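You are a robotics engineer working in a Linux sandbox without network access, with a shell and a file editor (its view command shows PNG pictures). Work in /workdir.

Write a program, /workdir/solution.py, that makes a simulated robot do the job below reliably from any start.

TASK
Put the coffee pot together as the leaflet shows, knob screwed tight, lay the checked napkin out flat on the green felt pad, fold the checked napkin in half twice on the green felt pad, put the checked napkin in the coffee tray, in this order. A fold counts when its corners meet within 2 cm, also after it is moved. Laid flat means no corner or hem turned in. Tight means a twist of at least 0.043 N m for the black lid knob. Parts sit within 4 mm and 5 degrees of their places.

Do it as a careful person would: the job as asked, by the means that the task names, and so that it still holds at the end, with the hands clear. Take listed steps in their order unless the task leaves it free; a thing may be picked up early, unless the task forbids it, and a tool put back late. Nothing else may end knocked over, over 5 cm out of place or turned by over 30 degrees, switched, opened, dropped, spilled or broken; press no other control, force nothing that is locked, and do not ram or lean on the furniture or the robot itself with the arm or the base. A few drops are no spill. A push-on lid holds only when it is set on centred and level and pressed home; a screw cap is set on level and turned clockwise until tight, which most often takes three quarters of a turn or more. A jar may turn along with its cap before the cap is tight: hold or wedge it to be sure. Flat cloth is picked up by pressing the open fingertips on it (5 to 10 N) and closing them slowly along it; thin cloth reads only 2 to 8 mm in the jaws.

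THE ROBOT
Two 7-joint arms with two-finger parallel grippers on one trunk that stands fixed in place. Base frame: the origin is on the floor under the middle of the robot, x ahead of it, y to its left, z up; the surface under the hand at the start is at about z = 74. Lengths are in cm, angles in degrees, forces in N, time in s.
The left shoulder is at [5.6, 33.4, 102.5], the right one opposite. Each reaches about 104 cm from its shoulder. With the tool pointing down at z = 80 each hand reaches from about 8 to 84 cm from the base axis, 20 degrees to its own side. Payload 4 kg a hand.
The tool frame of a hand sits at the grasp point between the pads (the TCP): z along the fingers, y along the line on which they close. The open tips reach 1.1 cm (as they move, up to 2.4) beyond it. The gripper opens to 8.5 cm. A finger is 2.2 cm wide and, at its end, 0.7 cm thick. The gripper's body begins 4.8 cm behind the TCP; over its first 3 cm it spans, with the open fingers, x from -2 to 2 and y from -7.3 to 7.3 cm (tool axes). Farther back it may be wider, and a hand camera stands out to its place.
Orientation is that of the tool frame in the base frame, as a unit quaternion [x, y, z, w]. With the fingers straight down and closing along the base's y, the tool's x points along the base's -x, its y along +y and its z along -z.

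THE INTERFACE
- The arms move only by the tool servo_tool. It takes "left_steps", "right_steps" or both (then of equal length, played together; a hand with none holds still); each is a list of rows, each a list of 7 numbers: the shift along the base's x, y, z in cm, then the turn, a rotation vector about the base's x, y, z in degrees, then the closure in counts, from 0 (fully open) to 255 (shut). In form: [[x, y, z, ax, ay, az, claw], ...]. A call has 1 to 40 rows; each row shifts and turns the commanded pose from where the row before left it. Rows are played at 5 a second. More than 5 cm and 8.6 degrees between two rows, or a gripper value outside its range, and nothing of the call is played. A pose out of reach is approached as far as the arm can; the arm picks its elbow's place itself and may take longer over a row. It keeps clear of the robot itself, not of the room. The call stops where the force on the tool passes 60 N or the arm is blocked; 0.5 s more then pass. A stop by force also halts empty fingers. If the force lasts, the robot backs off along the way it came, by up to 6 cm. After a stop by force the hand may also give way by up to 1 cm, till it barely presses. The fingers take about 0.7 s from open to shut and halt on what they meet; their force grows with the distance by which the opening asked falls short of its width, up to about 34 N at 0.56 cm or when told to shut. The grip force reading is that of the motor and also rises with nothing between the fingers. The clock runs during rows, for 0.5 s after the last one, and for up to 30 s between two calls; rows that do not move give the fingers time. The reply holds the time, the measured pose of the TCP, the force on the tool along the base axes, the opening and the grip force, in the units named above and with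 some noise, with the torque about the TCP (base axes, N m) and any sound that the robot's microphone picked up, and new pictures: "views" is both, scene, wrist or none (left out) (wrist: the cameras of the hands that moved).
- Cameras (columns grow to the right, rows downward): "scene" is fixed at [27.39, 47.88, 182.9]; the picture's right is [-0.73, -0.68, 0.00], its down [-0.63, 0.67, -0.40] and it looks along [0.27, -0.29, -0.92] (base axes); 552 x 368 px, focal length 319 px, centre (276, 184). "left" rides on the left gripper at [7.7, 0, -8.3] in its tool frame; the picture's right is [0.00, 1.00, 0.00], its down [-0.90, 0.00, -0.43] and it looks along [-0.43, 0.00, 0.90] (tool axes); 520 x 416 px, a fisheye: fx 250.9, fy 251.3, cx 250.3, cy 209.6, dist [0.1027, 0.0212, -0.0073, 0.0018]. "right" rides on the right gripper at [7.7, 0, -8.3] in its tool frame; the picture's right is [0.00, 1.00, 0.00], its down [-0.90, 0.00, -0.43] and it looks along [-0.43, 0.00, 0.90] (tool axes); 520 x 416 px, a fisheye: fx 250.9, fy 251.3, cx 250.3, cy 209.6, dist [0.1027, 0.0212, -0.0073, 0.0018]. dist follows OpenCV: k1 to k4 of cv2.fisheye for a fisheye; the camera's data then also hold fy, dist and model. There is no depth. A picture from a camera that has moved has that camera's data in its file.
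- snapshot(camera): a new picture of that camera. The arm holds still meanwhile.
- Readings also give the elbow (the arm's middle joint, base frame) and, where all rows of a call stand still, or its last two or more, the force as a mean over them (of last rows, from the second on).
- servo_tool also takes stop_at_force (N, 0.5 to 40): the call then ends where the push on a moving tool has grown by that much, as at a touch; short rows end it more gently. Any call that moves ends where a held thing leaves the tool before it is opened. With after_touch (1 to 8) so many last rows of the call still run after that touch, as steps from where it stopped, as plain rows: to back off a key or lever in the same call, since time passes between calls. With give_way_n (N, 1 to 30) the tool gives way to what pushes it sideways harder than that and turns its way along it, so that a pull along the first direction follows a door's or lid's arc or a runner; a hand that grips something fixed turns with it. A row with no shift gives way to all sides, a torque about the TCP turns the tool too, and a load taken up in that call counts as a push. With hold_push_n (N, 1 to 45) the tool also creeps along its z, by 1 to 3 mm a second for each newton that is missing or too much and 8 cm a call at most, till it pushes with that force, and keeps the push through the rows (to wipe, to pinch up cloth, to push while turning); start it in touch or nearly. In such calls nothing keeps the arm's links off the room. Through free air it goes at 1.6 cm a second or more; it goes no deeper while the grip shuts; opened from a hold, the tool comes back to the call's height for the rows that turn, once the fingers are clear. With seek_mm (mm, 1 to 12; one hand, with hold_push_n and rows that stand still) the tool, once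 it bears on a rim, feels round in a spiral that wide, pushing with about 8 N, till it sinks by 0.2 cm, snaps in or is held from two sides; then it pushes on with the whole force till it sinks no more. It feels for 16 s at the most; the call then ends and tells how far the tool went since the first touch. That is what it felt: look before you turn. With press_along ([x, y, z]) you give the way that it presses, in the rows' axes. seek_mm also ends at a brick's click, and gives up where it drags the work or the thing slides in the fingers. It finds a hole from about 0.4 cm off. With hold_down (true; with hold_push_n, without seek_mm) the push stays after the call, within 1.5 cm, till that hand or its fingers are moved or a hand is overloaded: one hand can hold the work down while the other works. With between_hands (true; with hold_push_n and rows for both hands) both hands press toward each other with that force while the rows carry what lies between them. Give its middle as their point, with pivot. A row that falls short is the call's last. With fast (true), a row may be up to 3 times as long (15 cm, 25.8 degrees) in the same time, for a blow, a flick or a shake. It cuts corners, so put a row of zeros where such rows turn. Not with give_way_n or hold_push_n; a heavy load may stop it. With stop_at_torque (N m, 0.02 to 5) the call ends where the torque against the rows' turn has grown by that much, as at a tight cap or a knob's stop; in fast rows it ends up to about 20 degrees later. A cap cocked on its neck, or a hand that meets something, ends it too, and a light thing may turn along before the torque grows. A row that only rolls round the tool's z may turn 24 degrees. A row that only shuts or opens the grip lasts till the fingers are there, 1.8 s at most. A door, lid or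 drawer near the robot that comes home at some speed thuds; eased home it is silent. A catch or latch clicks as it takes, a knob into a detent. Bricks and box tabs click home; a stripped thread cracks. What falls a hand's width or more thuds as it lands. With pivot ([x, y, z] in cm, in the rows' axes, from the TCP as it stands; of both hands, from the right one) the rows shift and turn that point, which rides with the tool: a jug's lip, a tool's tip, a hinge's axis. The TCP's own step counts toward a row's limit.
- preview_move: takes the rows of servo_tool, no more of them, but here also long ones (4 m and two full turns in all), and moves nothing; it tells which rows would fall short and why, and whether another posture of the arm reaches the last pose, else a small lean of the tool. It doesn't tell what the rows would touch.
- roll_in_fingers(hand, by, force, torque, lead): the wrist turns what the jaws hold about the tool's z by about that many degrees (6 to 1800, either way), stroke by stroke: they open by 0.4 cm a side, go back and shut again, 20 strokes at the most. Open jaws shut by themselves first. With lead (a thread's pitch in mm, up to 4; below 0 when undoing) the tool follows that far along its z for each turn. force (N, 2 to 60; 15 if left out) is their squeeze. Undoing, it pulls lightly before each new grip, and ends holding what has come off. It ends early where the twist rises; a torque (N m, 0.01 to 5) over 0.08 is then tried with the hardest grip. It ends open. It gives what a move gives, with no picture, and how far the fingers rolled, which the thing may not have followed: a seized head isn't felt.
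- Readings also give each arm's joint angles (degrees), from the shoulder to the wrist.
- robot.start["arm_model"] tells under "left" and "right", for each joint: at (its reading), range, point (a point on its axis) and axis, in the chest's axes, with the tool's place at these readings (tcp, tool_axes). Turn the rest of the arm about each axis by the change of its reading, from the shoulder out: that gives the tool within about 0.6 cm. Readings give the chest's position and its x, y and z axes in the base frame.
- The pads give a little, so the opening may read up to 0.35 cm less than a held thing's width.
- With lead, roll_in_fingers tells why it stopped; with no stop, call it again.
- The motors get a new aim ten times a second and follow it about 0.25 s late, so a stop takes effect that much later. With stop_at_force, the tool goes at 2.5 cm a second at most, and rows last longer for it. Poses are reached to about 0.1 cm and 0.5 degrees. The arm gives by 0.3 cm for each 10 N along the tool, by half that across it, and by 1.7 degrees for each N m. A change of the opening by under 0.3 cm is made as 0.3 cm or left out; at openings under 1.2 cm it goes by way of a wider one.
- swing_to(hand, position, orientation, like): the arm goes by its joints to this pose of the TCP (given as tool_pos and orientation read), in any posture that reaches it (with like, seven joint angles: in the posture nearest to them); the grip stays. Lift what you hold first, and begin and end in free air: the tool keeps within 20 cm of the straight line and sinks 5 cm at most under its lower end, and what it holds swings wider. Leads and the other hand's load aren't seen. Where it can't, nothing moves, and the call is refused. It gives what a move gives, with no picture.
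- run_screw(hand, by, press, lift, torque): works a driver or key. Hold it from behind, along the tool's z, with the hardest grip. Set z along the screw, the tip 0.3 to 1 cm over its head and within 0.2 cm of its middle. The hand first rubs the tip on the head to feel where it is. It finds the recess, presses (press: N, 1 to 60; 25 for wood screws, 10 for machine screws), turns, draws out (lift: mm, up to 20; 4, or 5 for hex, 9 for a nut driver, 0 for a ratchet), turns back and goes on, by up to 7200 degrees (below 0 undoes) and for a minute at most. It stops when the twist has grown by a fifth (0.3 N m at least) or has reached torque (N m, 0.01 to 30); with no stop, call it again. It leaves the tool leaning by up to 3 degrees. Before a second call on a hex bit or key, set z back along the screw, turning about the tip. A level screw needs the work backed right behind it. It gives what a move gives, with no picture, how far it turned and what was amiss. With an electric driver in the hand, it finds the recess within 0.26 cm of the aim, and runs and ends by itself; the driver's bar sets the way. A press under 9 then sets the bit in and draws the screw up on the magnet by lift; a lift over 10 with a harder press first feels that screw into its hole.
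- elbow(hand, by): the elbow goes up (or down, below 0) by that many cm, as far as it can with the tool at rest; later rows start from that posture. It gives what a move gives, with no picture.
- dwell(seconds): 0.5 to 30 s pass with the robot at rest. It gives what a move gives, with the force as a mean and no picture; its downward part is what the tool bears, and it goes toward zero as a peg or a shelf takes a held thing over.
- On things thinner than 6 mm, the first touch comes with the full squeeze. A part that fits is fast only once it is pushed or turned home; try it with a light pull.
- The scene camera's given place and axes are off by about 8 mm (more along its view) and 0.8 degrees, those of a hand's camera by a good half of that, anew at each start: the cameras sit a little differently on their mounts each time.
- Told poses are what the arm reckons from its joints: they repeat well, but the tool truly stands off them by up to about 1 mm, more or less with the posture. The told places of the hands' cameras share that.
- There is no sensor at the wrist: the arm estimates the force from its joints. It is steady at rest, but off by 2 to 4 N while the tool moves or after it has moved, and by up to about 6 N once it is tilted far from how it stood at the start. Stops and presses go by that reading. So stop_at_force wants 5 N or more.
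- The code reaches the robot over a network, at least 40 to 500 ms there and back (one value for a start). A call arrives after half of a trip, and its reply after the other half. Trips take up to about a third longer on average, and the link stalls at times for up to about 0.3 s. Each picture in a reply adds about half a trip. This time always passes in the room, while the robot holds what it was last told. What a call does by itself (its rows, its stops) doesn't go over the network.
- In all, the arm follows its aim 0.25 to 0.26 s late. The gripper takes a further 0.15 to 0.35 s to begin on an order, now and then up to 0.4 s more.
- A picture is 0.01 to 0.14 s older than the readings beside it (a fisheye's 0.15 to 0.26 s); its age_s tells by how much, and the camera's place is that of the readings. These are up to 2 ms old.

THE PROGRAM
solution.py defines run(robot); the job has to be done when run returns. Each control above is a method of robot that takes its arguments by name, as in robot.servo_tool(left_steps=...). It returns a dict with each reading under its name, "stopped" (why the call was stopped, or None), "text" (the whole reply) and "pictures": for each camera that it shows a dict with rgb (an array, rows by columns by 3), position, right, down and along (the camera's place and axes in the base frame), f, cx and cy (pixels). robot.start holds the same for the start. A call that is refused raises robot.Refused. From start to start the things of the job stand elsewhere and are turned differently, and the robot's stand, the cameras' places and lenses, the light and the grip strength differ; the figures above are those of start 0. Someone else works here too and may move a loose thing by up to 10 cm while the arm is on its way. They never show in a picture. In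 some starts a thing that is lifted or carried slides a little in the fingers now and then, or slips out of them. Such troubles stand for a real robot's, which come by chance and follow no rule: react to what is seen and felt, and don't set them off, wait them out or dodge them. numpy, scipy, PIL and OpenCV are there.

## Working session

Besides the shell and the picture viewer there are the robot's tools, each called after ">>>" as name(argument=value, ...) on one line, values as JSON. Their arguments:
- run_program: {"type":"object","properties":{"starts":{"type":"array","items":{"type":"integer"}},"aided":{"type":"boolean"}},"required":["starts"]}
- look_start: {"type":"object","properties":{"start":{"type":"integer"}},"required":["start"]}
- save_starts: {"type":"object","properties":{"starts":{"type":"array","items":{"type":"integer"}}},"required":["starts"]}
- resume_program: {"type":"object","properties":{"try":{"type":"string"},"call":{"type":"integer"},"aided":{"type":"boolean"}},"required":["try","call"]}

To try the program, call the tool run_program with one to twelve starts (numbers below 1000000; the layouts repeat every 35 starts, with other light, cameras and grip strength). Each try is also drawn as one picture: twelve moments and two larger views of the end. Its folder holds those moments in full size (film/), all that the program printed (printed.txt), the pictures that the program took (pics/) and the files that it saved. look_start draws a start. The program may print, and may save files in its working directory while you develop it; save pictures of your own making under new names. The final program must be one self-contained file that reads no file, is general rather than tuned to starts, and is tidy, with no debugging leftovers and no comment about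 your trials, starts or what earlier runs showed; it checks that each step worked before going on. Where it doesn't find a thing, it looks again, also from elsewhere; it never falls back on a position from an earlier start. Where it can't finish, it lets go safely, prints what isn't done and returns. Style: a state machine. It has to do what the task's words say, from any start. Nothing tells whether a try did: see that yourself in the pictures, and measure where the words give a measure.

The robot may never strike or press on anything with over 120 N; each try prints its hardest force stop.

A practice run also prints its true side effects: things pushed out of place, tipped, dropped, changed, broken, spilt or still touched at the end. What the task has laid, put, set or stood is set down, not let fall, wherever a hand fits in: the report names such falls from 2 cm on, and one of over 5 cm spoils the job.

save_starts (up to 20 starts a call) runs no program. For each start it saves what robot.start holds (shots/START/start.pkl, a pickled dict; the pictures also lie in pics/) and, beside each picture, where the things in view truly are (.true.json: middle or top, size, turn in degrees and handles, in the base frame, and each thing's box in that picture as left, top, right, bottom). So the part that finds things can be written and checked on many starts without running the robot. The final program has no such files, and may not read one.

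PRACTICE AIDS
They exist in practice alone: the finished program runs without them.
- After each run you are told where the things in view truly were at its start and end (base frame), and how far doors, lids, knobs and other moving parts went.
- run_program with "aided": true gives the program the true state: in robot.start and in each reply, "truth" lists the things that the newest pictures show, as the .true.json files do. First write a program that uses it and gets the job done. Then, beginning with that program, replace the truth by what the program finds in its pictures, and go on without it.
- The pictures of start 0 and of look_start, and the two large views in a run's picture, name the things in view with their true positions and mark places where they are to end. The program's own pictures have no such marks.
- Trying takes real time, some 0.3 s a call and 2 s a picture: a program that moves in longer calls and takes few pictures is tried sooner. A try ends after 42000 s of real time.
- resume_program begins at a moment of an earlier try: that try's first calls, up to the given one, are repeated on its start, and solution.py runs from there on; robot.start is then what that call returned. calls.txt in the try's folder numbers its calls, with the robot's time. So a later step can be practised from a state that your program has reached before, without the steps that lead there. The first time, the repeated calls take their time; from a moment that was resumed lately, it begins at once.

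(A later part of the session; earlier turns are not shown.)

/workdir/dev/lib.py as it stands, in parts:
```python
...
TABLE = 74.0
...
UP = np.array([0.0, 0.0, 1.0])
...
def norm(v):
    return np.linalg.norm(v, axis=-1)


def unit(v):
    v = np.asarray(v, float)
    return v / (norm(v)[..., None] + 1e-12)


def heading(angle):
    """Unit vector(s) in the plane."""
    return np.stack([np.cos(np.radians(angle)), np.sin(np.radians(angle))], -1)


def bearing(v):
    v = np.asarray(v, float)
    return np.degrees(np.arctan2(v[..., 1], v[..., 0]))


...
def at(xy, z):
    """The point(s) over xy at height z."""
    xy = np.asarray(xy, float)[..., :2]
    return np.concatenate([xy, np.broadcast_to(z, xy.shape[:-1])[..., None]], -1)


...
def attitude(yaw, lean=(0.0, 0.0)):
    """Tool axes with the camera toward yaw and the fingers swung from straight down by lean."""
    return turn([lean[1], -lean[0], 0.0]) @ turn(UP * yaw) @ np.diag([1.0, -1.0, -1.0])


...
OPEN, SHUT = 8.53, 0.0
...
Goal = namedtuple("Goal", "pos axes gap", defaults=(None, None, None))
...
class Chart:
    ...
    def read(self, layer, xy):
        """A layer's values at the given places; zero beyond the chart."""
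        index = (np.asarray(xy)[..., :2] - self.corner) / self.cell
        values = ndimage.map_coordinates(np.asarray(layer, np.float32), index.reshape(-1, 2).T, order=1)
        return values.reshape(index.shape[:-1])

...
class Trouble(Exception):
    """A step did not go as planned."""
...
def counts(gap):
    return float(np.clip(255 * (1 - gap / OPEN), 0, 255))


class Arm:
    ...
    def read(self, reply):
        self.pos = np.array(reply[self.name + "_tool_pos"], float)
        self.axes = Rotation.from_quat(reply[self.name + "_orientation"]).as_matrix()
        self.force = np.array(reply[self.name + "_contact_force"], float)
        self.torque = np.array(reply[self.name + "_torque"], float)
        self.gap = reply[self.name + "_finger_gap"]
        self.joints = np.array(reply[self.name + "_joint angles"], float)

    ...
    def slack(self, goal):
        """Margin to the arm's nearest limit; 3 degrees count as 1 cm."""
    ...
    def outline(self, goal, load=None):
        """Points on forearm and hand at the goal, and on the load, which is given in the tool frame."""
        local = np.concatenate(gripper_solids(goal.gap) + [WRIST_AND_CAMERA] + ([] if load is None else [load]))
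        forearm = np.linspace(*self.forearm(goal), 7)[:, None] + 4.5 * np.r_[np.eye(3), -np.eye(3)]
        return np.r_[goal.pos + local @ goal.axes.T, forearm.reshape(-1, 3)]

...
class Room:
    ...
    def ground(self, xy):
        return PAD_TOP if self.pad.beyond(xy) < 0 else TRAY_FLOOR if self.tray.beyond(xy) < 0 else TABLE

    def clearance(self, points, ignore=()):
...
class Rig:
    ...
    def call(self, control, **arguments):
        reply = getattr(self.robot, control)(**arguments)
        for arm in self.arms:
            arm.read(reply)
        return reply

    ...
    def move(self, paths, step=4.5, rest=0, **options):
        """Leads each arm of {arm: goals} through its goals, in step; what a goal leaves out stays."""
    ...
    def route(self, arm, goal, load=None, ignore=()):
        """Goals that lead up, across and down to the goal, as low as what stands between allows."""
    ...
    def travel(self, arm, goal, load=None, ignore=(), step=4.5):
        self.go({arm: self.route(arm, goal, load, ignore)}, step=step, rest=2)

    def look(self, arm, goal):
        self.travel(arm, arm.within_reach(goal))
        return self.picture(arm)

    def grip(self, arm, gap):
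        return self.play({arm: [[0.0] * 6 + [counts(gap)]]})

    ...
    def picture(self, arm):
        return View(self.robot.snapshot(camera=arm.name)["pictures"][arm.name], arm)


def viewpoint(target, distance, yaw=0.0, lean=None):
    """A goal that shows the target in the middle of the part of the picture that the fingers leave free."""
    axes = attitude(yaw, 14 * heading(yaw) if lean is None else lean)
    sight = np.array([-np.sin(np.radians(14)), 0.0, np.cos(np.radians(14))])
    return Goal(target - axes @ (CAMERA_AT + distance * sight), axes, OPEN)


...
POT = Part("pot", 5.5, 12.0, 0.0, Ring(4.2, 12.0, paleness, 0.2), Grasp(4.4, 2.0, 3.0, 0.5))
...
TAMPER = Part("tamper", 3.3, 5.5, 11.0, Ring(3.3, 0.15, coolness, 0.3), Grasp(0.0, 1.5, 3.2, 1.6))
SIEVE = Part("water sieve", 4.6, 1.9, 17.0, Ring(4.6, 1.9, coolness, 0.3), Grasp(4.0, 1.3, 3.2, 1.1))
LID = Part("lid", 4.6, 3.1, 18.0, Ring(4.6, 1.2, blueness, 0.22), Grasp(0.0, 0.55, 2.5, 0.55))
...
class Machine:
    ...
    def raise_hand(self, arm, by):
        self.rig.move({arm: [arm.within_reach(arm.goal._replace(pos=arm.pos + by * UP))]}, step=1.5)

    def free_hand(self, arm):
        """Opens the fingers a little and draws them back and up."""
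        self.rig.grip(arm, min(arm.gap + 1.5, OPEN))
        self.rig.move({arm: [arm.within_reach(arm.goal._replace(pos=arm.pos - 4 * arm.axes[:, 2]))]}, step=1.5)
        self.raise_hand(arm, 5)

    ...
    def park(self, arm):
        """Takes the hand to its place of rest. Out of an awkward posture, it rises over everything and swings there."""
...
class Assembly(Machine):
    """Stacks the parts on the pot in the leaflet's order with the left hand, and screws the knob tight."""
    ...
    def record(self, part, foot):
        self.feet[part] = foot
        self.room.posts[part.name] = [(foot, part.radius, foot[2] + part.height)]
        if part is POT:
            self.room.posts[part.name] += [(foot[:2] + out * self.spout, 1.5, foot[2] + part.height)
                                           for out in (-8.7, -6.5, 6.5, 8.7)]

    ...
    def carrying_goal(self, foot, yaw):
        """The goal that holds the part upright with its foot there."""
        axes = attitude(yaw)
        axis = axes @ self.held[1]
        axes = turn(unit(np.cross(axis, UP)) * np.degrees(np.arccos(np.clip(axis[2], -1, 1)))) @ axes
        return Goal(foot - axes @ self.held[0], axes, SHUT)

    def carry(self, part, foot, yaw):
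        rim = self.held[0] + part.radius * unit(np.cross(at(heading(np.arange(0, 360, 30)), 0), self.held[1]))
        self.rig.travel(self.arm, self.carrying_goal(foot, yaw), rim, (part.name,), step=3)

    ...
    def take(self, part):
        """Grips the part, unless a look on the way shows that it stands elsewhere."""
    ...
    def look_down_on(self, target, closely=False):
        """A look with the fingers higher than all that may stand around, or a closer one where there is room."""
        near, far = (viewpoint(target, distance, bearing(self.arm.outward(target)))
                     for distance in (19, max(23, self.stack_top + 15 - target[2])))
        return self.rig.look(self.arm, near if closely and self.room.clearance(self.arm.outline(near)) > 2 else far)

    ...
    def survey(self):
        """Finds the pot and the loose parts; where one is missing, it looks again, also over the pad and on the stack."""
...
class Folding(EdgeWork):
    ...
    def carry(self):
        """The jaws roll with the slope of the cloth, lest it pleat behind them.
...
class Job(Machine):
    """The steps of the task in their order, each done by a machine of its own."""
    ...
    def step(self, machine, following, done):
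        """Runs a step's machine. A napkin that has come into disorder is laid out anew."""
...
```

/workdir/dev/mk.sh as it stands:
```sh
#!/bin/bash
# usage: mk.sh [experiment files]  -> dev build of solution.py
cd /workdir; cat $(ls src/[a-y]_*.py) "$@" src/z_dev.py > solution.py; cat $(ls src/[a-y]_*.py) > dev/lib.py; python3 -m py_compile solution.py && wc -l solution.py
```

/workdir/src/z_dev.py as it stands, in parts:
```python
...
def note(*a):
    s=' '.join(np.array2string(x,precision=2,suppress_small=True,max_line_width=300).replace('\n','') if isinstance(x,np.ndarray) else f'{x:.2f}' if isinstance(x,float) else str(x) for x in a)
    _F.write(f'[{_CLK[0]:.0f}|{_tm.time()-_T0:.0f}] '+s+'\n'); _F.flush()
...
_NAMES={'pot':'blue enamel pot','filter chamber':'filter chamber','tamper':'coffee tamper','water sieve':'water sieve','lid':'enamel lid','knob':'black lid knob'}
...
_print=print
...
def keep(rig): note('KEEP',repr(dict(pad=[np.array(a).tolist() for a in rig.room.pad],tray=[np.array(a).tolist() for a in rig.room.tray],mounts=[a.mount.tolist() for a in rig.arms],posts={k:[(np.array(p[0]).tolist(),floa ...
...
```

```bash
cd /workdir; cat > dev/x_drop.py <<'EOF'

def spread(self): keep(self.rig); self.done=4; return None
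Job.spread=spread
_offer=Assembly.offer; _drops=Counter(); _rng=np.random.default_rng()
Assembly.patience=12
def offer(s):
    part,arm,rig=s.part,s.arm,s.rig
    if _drops[part]>=dict(tamper=1,lid=3).get(part.name,3*(part is SIEVE)): return _offer(s)
    _drops[part]+=1
    outward=arm.outward(s.feet[POT]); rim = s.held[0] + part.radius * unit(np.cross(at(heading(np.arange(0, 360, 30)), 0), s.held[1]))
    way=rig.route(arm,s.carrying_goal(at(s.feet[POT][:2] - 8.5 * outward, s.stack_top + 2.5), bearing(outward)),rim,(part.name,))
    play=rig.play; cut=[]
    def fake(rows,**o):
        r=rows[arm]; n=int(len(r)*_rng.uniform(.3,1)); cut.extend([n,len(r)])
        r=r[:n]+[x[:6]+[counts(part.grasp.width+.3+.3*k)] for k,x in enumerate((r[n:]+[r[-1]]*4)[:4])]
        return play({arm:r})
    rig.play=fake; rig.move({arm:way},step=3,rest=2); del rig.play
    rig.call('dwell',seconds=3); rig.robot.snapshot(camera='scene'); rig.picture(arm); t=TRUTH[_NAMES[part.name]]
    keep(rig); note('LANDED',part.name,cut,norm((arm.pos-s.feet[POT])[:2]),t['centre'],t['tilt'])
    if t['tilt']>30: _print('LANDED',part.name,t['tilt'],rig.robot.n); raise KeyError
    raise Trouble('dropped')
Assembly.offer=offer
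_r0=run
def run(robot):
    with contextlib.suppress(KeyError): _r0(robot)
EOF
dev/mk.sh dev/x_drop.py
```

```text
2319 solution.py
```

>>> run_program(starts=[90,91,92,93,94,95,96,97], aided=true)

```text
start 90: the program ran to its end; ended at 187 s after 107 calls; force stops 0; side effects: none; picture: runs/122_start90/film.png
truly, at the start (base frame, cm): blue enamel pot middle [63.5, 30.4, 80.0], turned 3.0 degrees; filter chamber middle [57.9, 43.6, 78.0], turned -90.0 degrees; coffee tamper middle [59.8, 60.3, 76.7], turned -141.0 degrees; water sieve middle [45.0, 54.4, 74.9], turned 87.0 degrees; enamel lid middle [44.7, 37.3, 75.5], turned -110.0 degrees; black lid knob middle [74.1, 46.8, 75.1], turned -126.0 degrees; checked napkin middle [46.4, -27.7, 75.9], its own corners [[38.3, -18.0, 74.1], [36.8, -27.0, 74.9], [46.1, -29.3, 78.3], [48.5, -21.7, 74.1]], 21% lying open; green felt pad top [58.0, 5.3, 74.4], turned -90.0 degrees; coffee tray top [77.4, -32.1, 74.5], turned -113.0 degrees
truly, at the end (base frame, cm): blue enamel pot middle [63.5, 30.4, 80.0], turned 3.0 degrees; filter chamber middle [63.9, 30.5, 88.6], turned -105.0 degrees; coffee tamper middle [63.8, 30.4, 87.7], turned -173.0 degrees; water sieve middle [41.2, 40.2, 76.3], turned 39.0 degrees; enamel lid middle [43.8, 38.3, 75.5], turned -109.0 degrees; black lid knob middle [74.1, 46.8, 75.1], turned -126.0 degrees; checked napkin middle [46.4, -27.7, 75.9], its own corners [[38.3, -18.0, 74.1], [36.8, -27.0, 74.9], [46.1, -29.3, 78.3], [48.5, -21.7, 74.1]], 21% lying open; green felt pad top [58.0, 5.3, 74.4], turned -90.0 degrees; coffee tray top [77.4, -32.1, 74.5], turned -113.0 degrees; leaflet middle [92.6, 24.6, 87.3], turned -88.0 degrees; coffee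 tray middle [77.4, -32.1, 75.5], turned -113.0 degrees
offer: dropped
LANDED water sieve 162 107

start 91: the program ran to its end; ended at 148 s after 81 calls; force stops 0; side effects: none; picture: runs/122_start91/film.png
truly, at the start (base frame, cm): blue enamel pot middle [72.0, 21.1, 80.0], turned -14.0 degrees; filter chamber middle [74.5, 37.8, 78.0], turned -20.0 degrees; coffee tamper middle [66.6, 49.9, 76.7], turned -36.0 degrees; water sieve middle [51.5, 41.6, 74.9], turned 10.0 degrees; enamel lid middle [54.4, 22.6, 75.5], turned -79.0 degrees; black lid knob middle [60.5, 38.2, 75.1], turned 154.0 degrees; checked napkin middle [54.0, -38.5, 75.9], its own corners [[49.1, -30.0, 74.1], [43.8, -36.8, 74.9], [63.4, -42.0, 74.1], [56.5, -33.1, 74.1]], 22% lying open; green felt pad top [63.0, -4.7, 74.4], turned -90.0 degrees; coffee tray top [91.1, -30.5, 74.5], turned -115.0 degrees
truly, at the end (base frame, cm): blue enamel pot middle [70.9, 20.8, 80.0], turned -12.0 degrees; filter chamber middle [71.2, 20.9, 88.6], turned -35.0 degrees; coffee tamper middle [66.3, -2.5, 76.3], turned -82.0 degrees; water sieve middle [51.5, 41.6, 74.9], turned 10.0 degrees; enamel lid middle [54.4, 22.6, 75.5], turned -79.0 degrees; black lid knob middle [60.5, 38.2, 75.1], turned 154.0 degrees; checked napkin middle [54.0, -38.5, 75.9], its own corners [[49.1, -30.0, 74.1], [43.8, -36.8, 74.9], [63.4, -42.0, 74.1], [56.5, -33.1, 74.1]], 22% lying open; green felt pad top [63.0, -4.7, 74.4], turned -90.0 degrees; coffee tray top [91.1, -30.5, 74.5], turned -115.0 degrees; leaflet middle [100.2, 22.6, 87.3], turned -87.0 degrees
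LANDED tamper 116 81

start 92: the program ran to its end; ended at 243 s after 126 calls; force stops 0; side effects: dp knob on the floor; picture: runs/122_start92/film.png
truly, at the start (base frame, cm): blue enamel pot middle [67.7, 22.2, 80.0], turned 6.0 degrees; filter chamber middle [75.3, 41.7, 78.0], turned -163.0 degrees; coffee tamper middle [61.6, 34.1, 76.7], turned -94.0 degrees; water sieve middle [55.2, 53.0, 74.9], turned -53.0 degrees; enamel lid middle [49.5, 28.7, 75.5], turned 47.0 degrees; black lid knob middle [55.1, 41.5, 75.1], turned 49.0 degrees; checked napkin middle [54.4, -30.7, 76.1], its own corners [[51.5, -20.6, 74.5], [45.9, -26.9, 74.1], [51.7, -31.6, 78.4], [58.1, -24.9, 74.1]], 20% lying open; green felt pad top [63.0, -4.7, 74.4], turned -90.0 degrees; coffee tray top [92.4, -37.0, 74.5], turned -112.0 degrees
truly, at the end (base frame, cm): blue enamel pot middle [67.6, 22.2, 80.0], turned 7.0 degrees; filter chamber middle [68.0, 22.3, 88.6], turned 180.0 degrees; coffee tamper middle [68.0, 22.1, 87.7], turned 122.0 degrees; water sieve middle [76.8, 45.1, 74.9], turned 130.0 degrees; enamel lid middle [49.5, 28.7, 75.5], turned 47.0 degrees; checked napkin middle [54.4, -30.7, 76.1], its own corners [[51.5, -20.6, 74.5], [45.9, -26.9, 74.1], [51.7, -31.6, 78.4], [58.1, -24.9, 74.1]], 20% lying open; green felt pad top [63.0, -4.7, 74.4], turned -90.0 degrees; coffee tray top [92.4, -37.0, 74.5], turned -112.0 degrees; leaflet middle [94.5, 13.6, 87.3], turned -91.0 degrees
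offer: dropped
offer: dropped
LANDED water sieve 180 126

start 93: the program ran to its end; ended at 146 s after 67 calls; force stops 0; side effects: none; picture: runs/122_start93/film.png
truly, at the start (base frame, cm): blue enamel pot middle [58.2, 25.9, 80.0], turned 4.0 degrees; filter chamber middle [72.2, 47.8, 78.0], turned 77.0 degrees; coffee tamper middle [43.5, 50.9, 76.7], turned 76.0 degrees; water sieve middle [55.7, 39.8, 74.9], turned -103.0 degrees; enamel lid middle [41.4, 23.2, 75.5], turned 5.0 degrees; black lid knob middle [56.7, 55.5, 75.1], turned -76.0 degrees; checked napkin middle [50.3, -24.9, 75.5], its own corners [[40.2, -16.0, 74.5], [39.4, -24.0, 74.7], [60.1, -28.7, 74.1], [49.9, -18.6, 75.8]], 28% lying open; green felt pad top [58.0, 0.3, 74.4], turned -90.0 degrees; coffee tray top [76.1, -32.8, 74.5], turned -77.0 degrees
truly, at the end (base frame, cm): blue enamel pot middle [58.2, 25.9, 80.0], turned 4.0 degrees; filter chamber middle [58.5, 26.0, 88.6], turned 57.0 degrees; coffee tamper middle [70.4, 49.8, 75.9], turned 144.0 degrees; water sieve middle [55.7, 39.9, 74.9], turned -104.0 degrees; enamel lid middle [41.4, 23.2, 75.5], turned 5.0 degrees; black lid knob middle [56.7, 55.5, 75.1], turned -76.0 degrees; checked napkin middle [50.3, -24.9, 75.5], its own corners [[40.2, -16.0, 74.5], [39.4, -24.0, 74.7], [60.1, -28.7, 74.1], [49.9, -18.6, 75.8]], 28% lying open; green felt pad top [58.0, 0.3, 74.4], turned -90.0 degrees; coffee tray top [76.1, -32.8, 74.5], turned -77.0 degrees; coffee tray middle [76.1, -32.8, 75.5], turned -77.0 degrees
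LANDED tamper 116 67

start 94: the program ran to its end; ended at 134 s after 68 calls; force stops 0; side effects: none; picture: runs/122_start94/film.png
truly, at the start (base frame, cm): blue enamel pot middle [62.1, 33.4, 80.0], turned 10.0 degrees; filter chamber middle [69.3, 49.7, 78.0], turned -176.0 degrees; coffee tamper middle [56.5, 48.3, 76.7], turned 154.0 degrees; water sieve middle [43.9, 51.1, 74.9], turned -157.0 degrees; enamel lid middle [42.5, 33.3, 75.5], turned 42.0 degrees; black lid knob middle [58.0, 58.1, 75.1], turned -15.0 degrees; checked napkin middle [49.2, -32.1, 75.9], its own corners [[43.1, -22.0, 74.1], [40.6, -32.5, 74.7], [50.9, -34.4, 79.7], [51.1, -24.4, 74.1]], 21% lying open; green felt pad top [58.0, 5.3, 74.4], turned -90.0 degrees; coffee tray top [86.5, -25.0, 74.5], turned -103.0 degrees
truly, at the end (base frame, cm): blue enamel pot middle [62.1, 33.4, 80.0], turned 10.0 degrees; filter chamber middle [62.4, 33.6, 88.6], turned 169.0 degrees; coffee tamper middle [46.9, 66.2, 75.9], turned -113.0 degrees; water sieve middle [43.9, 51.1, 74.9], turned -157.0 degrees; enamel lid middle [42.5, 33.3, 75.5], turned 42.0 degrees; black lid knob middle [60.8, 68.9, 75.1], turned -39.0 degrees; checked napkin middle [49.2, -32.1, 75.9], its own corners [[43.1, -22.0, 74.1], [40.6, -32.5, 74.7], [50.9, -34.4, 79.7], [51.1, -24.4, 74.1]], 21% lying open; green felt pad top [58.0, 5.3, 74.4], turned -90.0 degrees; coffee tray top [86.5, -25.0, 74.5], turned -103.0 degrees
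LANDED tamper 116 68

start 95: the program ran to its end; ended at 212 s after 128 calls; force stops 0; side effects: none; picture: runs/122_start95/film.png
truly, at the start (base frame, cm): blue enamel pot middle [69.0, 20.5, 80.0], turned 13.0 degrees; filter chamber middle [74.9, 39.3, 78.0], turned -84.0 degrees; coffee tamper middle [57.7, 46.1, 76.7], turned -62.0 degrees; water sieve middle [40.0, 39.1, 74.9], turned -39.0 degrees; enamel lid middle [47.0, 20.4, 75.5], turned -97.0 degrees; black lid knob middle [64.7, 34.1, 75.1], turned 32.0 degrees; checked napkin middle [47.0, -37.0, 76.2], its own corners [[41.6, -26.9, 74.4], [37.8, -34.2, 75.0], [51.7, -40.9, 74.6], [48.5, -31.2, 75.5]], 19% lying open; green felt pad top [58.0, -4.7, 74.4], turned -90.0 degrees; coffee tray top [77.4, -42.5, 74.5], turned -77.0 degrees
truly, at the end (base frame, cm): blue enamel pot middle [68.9, 20.5, 80.0], turned 14.0 degrees; filter chamber middle [69.3, 20.7, 88.6], turned -100.0 degrees; coffee tamper middle [69.2, 20.5, 87.7], turned -82.0 degrees; water sieve middle [47.6, 30.4, 74.9], turned 162.0 degrees; enamel lid middle [47.0, 20.4, 75.5], turned -97.0 degrees; black lid knob middle [64.7, 34.1, 75.1], turned 32.0 degrees; checked napkin middle [47.0, -37.0, 76.2], its own corners [[41.6, -26.9, 74.4], [37.8, -34.2, 75.0], [51.7, -40.9, 74.6], [48.5, -31.2, 75.5]], 19% lying open; green felt pad top [58.0, -4.7, 74.4], turned -90.0 degrees; coffee tray top [77.4, -42.5, 74.5], turned -77.0 degrees; leaflet middle [94.5, 24.7, 87.3], turned -87.0 degrees; coffee tray middle [77.4, -42.5, 75.5], turned -77.0 degrees
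offer: dropped
offer: dropped
LANDED water sieve 180 128

start 96: the program ran to its end; ended at 192 s after 109 calls; force stops 0; side effects: none; picture: runs/122_start96/film.png
truly, at the start (base frame, cm): blue enamel pot middle [63.3, 30.3, 80.0], turned 13.0 degrees; filter chamber middle [82.3, 46.2, 78.0], turned -128.0 degrees; coffee tamper middle [48.7, 60.4, 76.7], turned 7.0 degrees; water sieve middle [43.1, 44.0, 74.9], turned 96.0 degrees; enamel lid middle [42.5, 28.9, 75.5], turned 75.0 degrees; black lid knob middle [42.6, 52.4, 75.1], turned -60.0 degrees; checked napkin middle [51.5, -29.8, 76.1], its own corners [[45.1, -18.3, 75.1], [43.1, -25.6, 74.3], [54.9, -32.0, 76.5], [58.9, -26.6, 75.0]], 21% lying open; green felt pad top [58.0, 5.3, 74.4], turned -90.0 degrees; coffee tray top [77.4, -31.0, 74.5], turned -62.0 degrees
truly, at the end (base frame, cm): blue enamel pot middle [63.3, 30.3, 80.0], turned 13.0 degrees; filter chamber middle [63.5, 30.5, 88.6], turned 177.0 degrees; coffee tamper middle [63.7, 30.3, 87.7], turned -148.0 degrees; water sieve middle [52.8, 23.9, 75.3], turned -18.0 degrees; enamel lid middle [42.5, 31.9, 75.5], turned 73.0 degrees; black lid knob middle [42.6, 52.4, 75.1], turned -60.0 degrees; checked napkin middle [51.5, -29.8, 76.1], its own corners [[45.1, -18.3, 75.1], [43.1, -25.6, 74.3], [54.9, -32.0, 76.5], [58.9, -26.6, 75.0]], 21% lying open; green felt pad top [58.0, 5.3, 74.4], turned -90.0 degrees; coffee tray top [77.4, -31.0, 74.5], turned -62.0 degrees; leaflet middle [92.3, 14.4, 87.3], turned -76.0 degrees; coffee tray middle [77.4, -31.0, 75.5], turned -62.0 degrees
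offer: dropped
LANDED water sieve 180 109

start 97: the program ran to its end; ended at 184 s after 108 calls; force stops 0; side effects: none; picture: runs/122_start97/film.png
truly, at the start (base frame, cm): blue enamel pot middle [64.7, 30.8, 80.0], turned -4.0 degrees; filter chamber middle [65.4, 48.3, 78.0], turned -65.0 degrees; coffee tamper middle [50.0, 50.4, 76.7], turned -75.0 degrees; water sieve middle [51.2, 61.6, 74.9], turned 177.0 degrees; enamel lid middle [43.7, 31.6, 75.5], turned 73.0 degrees; black lid knob middle [65.4, 62.6, 75.1], turned -52.0 degrees; checked napkin middle [48.1, -21.3, 76.1], its own corners [[41.1, -11.9, 74.7], [39.5, -19.8, 74.3], [46.8, -24.2, 80.0], [49.5, -15.0, 75.2]], 21% lying open; green felt pad top [58.0, 5.3, 74.4], turned -90.0 degrees; coffee tray top [77.0, -28.6, 74.5], turned -94.0 degrees
truly, at the end (base frame, cm): blue enamel pot middle [64.7, 30.7, 80.0], turned -3.0 degrees; filter chamber middle [65.1, 30.7, 88.6], turned -80.0 degrees; coffee tamper middle [65.2, 30.7, 87.7], turned -106.0 degrees; water sieve middle [54.9, 33.8, 77.2], turned 175.0 degrees; enamel lid middle [43.7, 31.6, 75.5], turned 73.0 degrees; black lid knob middle [65.4, 62.6, 75.1], turned -52.0 degrees; checked napkin middle [48.1, -21.3, 76.1], its own corners [[41.1, -11.9, 74.7], [39.5, -19.8, 74.3], [46.8, -24.2, 80.0], [49.5, -15.0, 75.2]], 21% lying open; green felt pad top [58.0, 5.3, 74.4], turned -90.0 degrees; coffee tray top [77.0, -28.6, 74.5], turned -94.0 degrees; leaflet middle [90.4, 17.0, 87.3], turned -87.0 degrees; coffee tray middle [77.0, -28.6, 75.5], turned -94.0 degrees
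offer: dropped
LANDED water sieve 45 108
```

```bash
cd /workdir; grep "LANDED" runs/122*/log.txt | sed 's/runs.122_//; s/.log.txt:[^ ]* LANDED//' | cut -c1-110
```

```text
start90 tamper [9, 19] 11.64 [51.5, 50.0, 76.7] 0
start90 water sieve [14, 18] 9.29 [41.2, 40.2, 76.3] 162
start91 tamper [18, 19] 8.57 [65.0, -1.3, 76.3] 116
start92 tamper [8, 22] 10.41 [59.8, 30.2, 76.7] 0
start92 water sieve [17, 20] 9.29 [54.4, 44.4, 74.9] 0
start92 water sieve [14, 17] 9.37 [76.8, 45.1, 74.9] 180
start93 tamper [12, 16] 8.51 [70.4, 49.8, 75.9] 116
start94 tamper [13, 16] 8.58 [47.0, 66.3, 75.9] 116
start95 tamper [5, 16] 15.72 [58.3, 43.7, 76.7] 0
start95 water sieve [8, 17] 14.96 [51.5, 30.1, 74.9] 0
start95 water sieve [10, 13] 9.44 [47.6, 30.4, 74.9] 180
start96 tamper [16, 18] 8.45 [51.1, 31.4, 76.7] 0
start96 water sieve [8, 15] 9.36 [52.8, 23.9, 75.3] 180
start97 tamper [13, 15] 21.59 [51.9, 50.7, 76.7] 0
start97 water sieve [14, 20] 9.50 [54.9, 33.8, 77.2] 45
```

```bash
cd /workdir; cat > dev/x_flip.py <<'EOF'

# sets tamper, sieve and lid down wrong way up, then runs the assembly
def spread(self): keep(self.rig); self.done=4; return None
Job.spread=spread
def upset(rig,parts):
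    a=Assembly(rig); arm=a.arm; a.visits['survey']=1; a.survey(); rng=np.random.default_rng()
    for part in parts:
      for k in range(2):
        try:
            t=TRUTH[_NAMES[part.name]]; spot=at(t['centre'],rig.room.ground(np.array(t['centre']))); a.record(part,spot); a.take(part); a.raise_hand(arm,3)
            opts=[]
            for way in range(-100,101,20):
                ax=attitude(way,82*heading(way)); c=a.held[0]+part.height/2*a.held[1]
                g=Goal(spot+8*UP-ax@c-at(3*heading(way),0)*0,ax,SHUT)
                opts.append((min(arm.slack(g),arm.slack(g._replace(axes=attitude(way,105*heading(way)))),rig.room.clearance(arm.outline(g),[part.name]),2)+rng.uniform(0,.1),way,g))
            m,way,g=max(opts,key=lambda o:o[0]); note('UPSET',m,way)
            rig.travel(arm,g,None,(part.name,))
            rig.move({arm:[Goal(g.pos-3*UP)]},step=.5,stop_at_force=6)
            rig.play({arm:[[*map(float,at(-1.0*heading(way),.3)),0,0,0,counts(min(k*1.5,5))] for k in range(1,9)]})
            a.raise_hand(arm,10); a.held=None
        except Trouble as e: note('UPSET',e); a.free_hand(arm)
        a.park(arm); rig.robot.snapshot(camera='scene'); rig.picture(arm); t=TRUTH[_NAMES[part.name]]; note('LANDED',part.name,t['centre'],t['tilt'])
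        a.record(part,at(t['centre'],74))
        if t['tilt']>30: break
    keep(rig); _print('upset',[TRUTH[_NAMES[p.name]]['tilt'] for p in parts],rig.robot.n)
    return a
def assemble(self):
    rig=self.rig; a=upset(rig,(TAMPER,SIEVE,LID))
    if LOOK:
        rig.tag='sv'
        for o,l in [((-8, 36), (14, 0)), ((10, 38), (25, 0)), ((0, 52), (14, 10)),((-4, 8), (14, 0))]: rig.look(a.arm,viewpoint(at(rig.room.pad.centre+o,TABLE),40,0,l))
        for p in (TAMPER,SIEVE,LID):
            c=at(TRUTH[_NAMES[p.name]]['centre'],74+p.height); rig.tag='down '+p.name
            with contextlib.suppress(Trouble):
                a.look_down_on(c,True); rig.tag='slant '+p.name; y=bearing(a.arm.outward(c))
                rig.look(a.arm,viewpoint(c,26,y+180,20*heading(y)))
        rig.tag=None; self.done=4; return None
    return self.step(Assembly(rig),self.spread,1)
Job.assemble=assemble
LOOK=1
EOF
dev/mk.sh dev/x_flip.py
```

```text
2334 solution.py
```

>>> run_program(starts=[125,127,132], aided=true)

```text
start 125: the program ran to its end; ended at 245 s after 135 calls; force stops 0; side effects: none; picture: runs/123_start125/film.png
truly, at the start (base frame, cm): blue enamel pot middle [63.5, 30.4, 80.0], turned 3.0 degrees; filter chamber middle [57.9, 43.6, 78.0], turned -90.0 degrees; coffee tamper middle [59.8, 60.3, 76.7], turned -141.0 degrees; water sieve middle [45.0, 54.4, 74.9], turned 87.0 degrees; enamel lid middle [44.7, 37.3, 75.5], turned -110.0 degrees; black lid knob middle [74.1, 46.8, 75.1], turned -126.0 degrees; checked napkin middle [46.4, -27.7, 75.9], its own corners [[38.3, -18.0, 74.1], [36.8, -27.0, 74.9], [46.1, -29.3, 78.3], [48.5, -21.7, 74.1]], 21% lying open; green felt pad top [58.0, 5.3, 74.4], turned -90.0 degrees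; coffee tray top [77.4, -32.1, 74.5], turned -113.0 degrees
truly, at the end (base frame, cm): blue enamel pot middle [63.5, 30.4, 80.0], turned 3.0 degrees; filter chamber middle [57.9, 43.6, 78.0], turned -90.0 degrees; coffee tamper middle [67.2, 53.3, 76.7], turned 84.0 degrees; water sieve middle [44.3, 56.0, 74.9], turned 86.0 degrees; enamel lid middle [44.7, 37.1, 75.5], turned -109.0 degrees; black lid knob middle [74.1, 46.8, 75.1], turned -126.0 degrees; checked napkin middle [46.4, -27.7, 75.9], its own corners [[38.3, -18.0, 74.1], [36.8, -27.0, 74.9], [46.1, -29.3, 78.3], [48.5, -21.7, 74.1]], 21% lying open; green felt pad top [58.0, 5.3, 74.4], turned -90.0 degrees; coffee tray top [77.4, -32.1, 74.5], turned -113.0 degrees; coffee tray middle [77.4, -32.1, 75.5], turned -113.0 degrees
upset [0, 0, 0] 121

start 127: the program ran to its end; ended at 275 s after 136 calls; force stops 0; side effects: none; picture: runs/123_start127/film.png
truly, at the start (base frame, cm): blue enamel pot middle [67.7, 22.2, 80.0], turned 6.0 degrees; filter chamber middle [75.3, 41.7, 78.0], turned -163.0 degrees; coffee tamper middle [61.6, 34.1, 76.7], turned -94.0 degrees; water sieve middle [55.2, 53.0, 74.9], turned -53.0 degrees; enamel lid middle [49.5, 28.7, 75.5], turned 47.0 degrees; black lid knob middle [55.1, 41.5, 75.1], turned 49.0 degrees; checked napkin middle [54.4, -30.7, 76.1], its own corners [[51.5, -20.6, 74.5], [45.9, -26.9, 74.1], [51.7, -31.6, 78.4], [58.1, -24.9, 74.1]], 20% lying open; green felt pad top [63.0, -4.7, 74.4], turned -90.0 degrees; coffee tray top [92.4, -37.0, 74.5], turned -112.0 degrees
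truly, at the end (base frame, cm): blue enamel pot middle [67.9, 21.9, 80.0], turned 7.0 degrees; filter chamber middle [75.3, 41.7, 78.0], turned -163.0 degrees; coffee tamper middle [62.4, 29.5, 76.7], turned 77.0 degrees; water sieve middle [68.3, 59.2, 74.9], turned 6.0 degrees; enamel lid middle [52.9, 23.8, 75.5], turned -36.0 degrees; black lid knob middle [55.1, 41.5, 75.1], turned 49.0 degrees; checked napkin middle [54.4, -30.7, 76.1], its own corners [[51.5, -20.6, 74.5], [45.9, -26.9, 74.1], [51.7, -31.6, 78.4], [58.1, -24.9, 74.1]], 20% lying open; green felt pad top [63.0, -4.7, 74.4], turned -90.0 degrees; coffee tray top [92.4, -37.0, 74.5], turned -112.0 degrees
upset [0, 0, 0] 122

start 132: the program ran to its end; ended at 410 s after 153 calls; force stops 0; side effects: none; picture: runs/123_start132/film.png
truly, at the start (base frame, cm): blue enamel pot middle [64.7, 30.8, 80.0], turned -4.0 degrees; filter chamber middle [65.4, 48.3, 78.0], turned -65.0 degrees; coffee tamper middle [50.0, 50.4, 76.7], turned -75.0 degrees; water sieve middle [51.2, 61.6, 74.9], turned 177.0 degrees; enamel lid middle [43.7, 31.6, 75.5], turned 73.0 degrees; black lid knob middle [65.4, 62.6, 75.1], turned -52.0 degrees; checked napkin middle [48.1, -21.3, 76.1], its own corners [[41.1, -11.9, 74.7], [39.5, -19.8, 74.3], [46.8, -24.2, 80.0], [49.5, -15.0, 75.2]], 21% lying open; green felt pad top [58.0, 5.3, 74.4], turned -90.0 degrees; coffee tray top [77.0, -28.6, 74.5], turned -94.0 degrees; coffee tray middle [77.0, -28.6, 75.5], turned -94.0 degrees
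truly, at the end (base frame, cm): blue enamel pot middle [64.7, 30.8, 80.0], turned -4.0 degrees; filter chamber middle [65.4, 48.3, 78.0], turned -65.0 degrees; coffee tamper middle [54.7, 54.0, 76.7], turned -34.0 degrees; water sieve middle [56.1, 69.8, 74.9], turned -119.0 degrees; enamel lid middle [53.4, 29.4, 75.5], turned -82.0 degrees; black lid knob middle [65.4, 62.6, 75.1], turned -52.0 degrees; checked napkin middle [48.1, -21.3, 76.1], its own corners [[41.1, -11.9, 74.7], [39.5, -19.8, 74.3], [46.8, -24.2, 80.0], [49.5, -15.0, 75.2]], 21% lying open; green felt pad top [58.0, 5.3, 74.4], turned -90.0 degrees; coffee tray top [77.0, -28.6, 74.5], turned -94.0 degrees; leaflet middle [90.4, 17.0, 87.3], turned -87.0 degrees; coffee tray middle [77.0, -28.6, 75.5], turned -94.0 degrees
upset [0, 0, 0] 139
```

```bash
cd /workdir; grep "LANDED\|UPSET" runs/123*/log.txt | sed 's/runs.123_//; s/.log.txt:[^ ]* / /' | cut -c1-110
```

```text
start125 UPSET 1.77 -40
start125 LANDED tamper [62.9, 55.1, 76.7] 0
start125 UPSET 2.05 -40
start125 LANDED tamper [67.2, 53.3, 76.7] 0
start125 UPSET 0.82 0
start125 UPSET no clear way for the left hand
start125 LANDED water sieve [44.7, 55.4, 74.9] 0
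start125 UPSET 1.05 0
start125 UPSET no clear way for the left hand
start125 LANDED water sieve [44.3, 56.0, 74.9] 0
start125 UPSET 1.78 40
start125 UPSET no clear way for the left hand
start125 LANDED lid [44.7, 37.3, 75.5] 0
start125 UPSET 1.74 40
start125 UPSET no clear way for the left hand
start125 LANDED lid [44.7, 37.1, 75.5] 0
start127 UPSET -0.38 -60
start127 LANDED tamper [62.3, 29.4, 76.7] 0
start127 UPSET -0.06 -80
start127 LANDED tamper [62.4, 29.5, 76.7] 0
start127 UPSET 1.16 -40
start127 LANDED water sieve [61.2, 54.1, 74.9] 0
start127 UPSET 2.06 -40
start127 LANDED water sieve [68.3, 59.2, 74.9] 0
start127 UPSET 2.07 -40
start127 LANDED lid [52.9, 23.8, 75.5] 0
start127 UPSET no clear way for the left hand
start127 LANDED lid [52.9, 23.8, 75.5] 0
start132 UPSET 1.34 60
start132 LANDED tamper [52.4, 53.7, 76.7] 0
start132 UPSET 0.38 60
start132 LANDED tamper [54.6, 53.9, 77.6] 17
start132 UPSET 0.76 -40
start132 LANDED water sieve [55.7, 67.6, 74.9] 0
start132 UPSET 2.08 -20
start132 LANDED water sieve [56.1, 69.8, 74.9] 0
start132 UPSET 2.07 40
start132 LANDED lid [48.7, 34.4, 75.5] 0
start132 UPSET 2.07 -40
start132 LANDED lid [53.4, 29.4, 75.5] 0
```

```bash
cd /workdir; python3 - <<'EOF'
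s=open('dev/x_flip.py').read()
i=s.index("            opts=[]"); j=s.index("        except Trouble as e")
s=s[:i]+'''            o=arm.outward(a.feet[POT]); h=-a.spout*np.sign(a.spout@o)
            a.carry(part,at(a.feet[POT][:2]+rng.uniform(9.5,10.5)*h+rng.uniform(-1.5,1.5)*heading(bearing(h)+90),74+rng.uniform(15,19)),bearing(o))
            rig.grip(arm,3); a.held=None; rig.call('dwell',seconds=2)
'''+s[j:]
s=s.replace("for k in range(2)","for k in range(3)").replace("a.park(arm); rig.robot","rig.robot")
open('dev/x_flip.py','w').write(s)
EOF
dev/mk.sh dev/x_flip.py
```

```text
2327 solution.py
```

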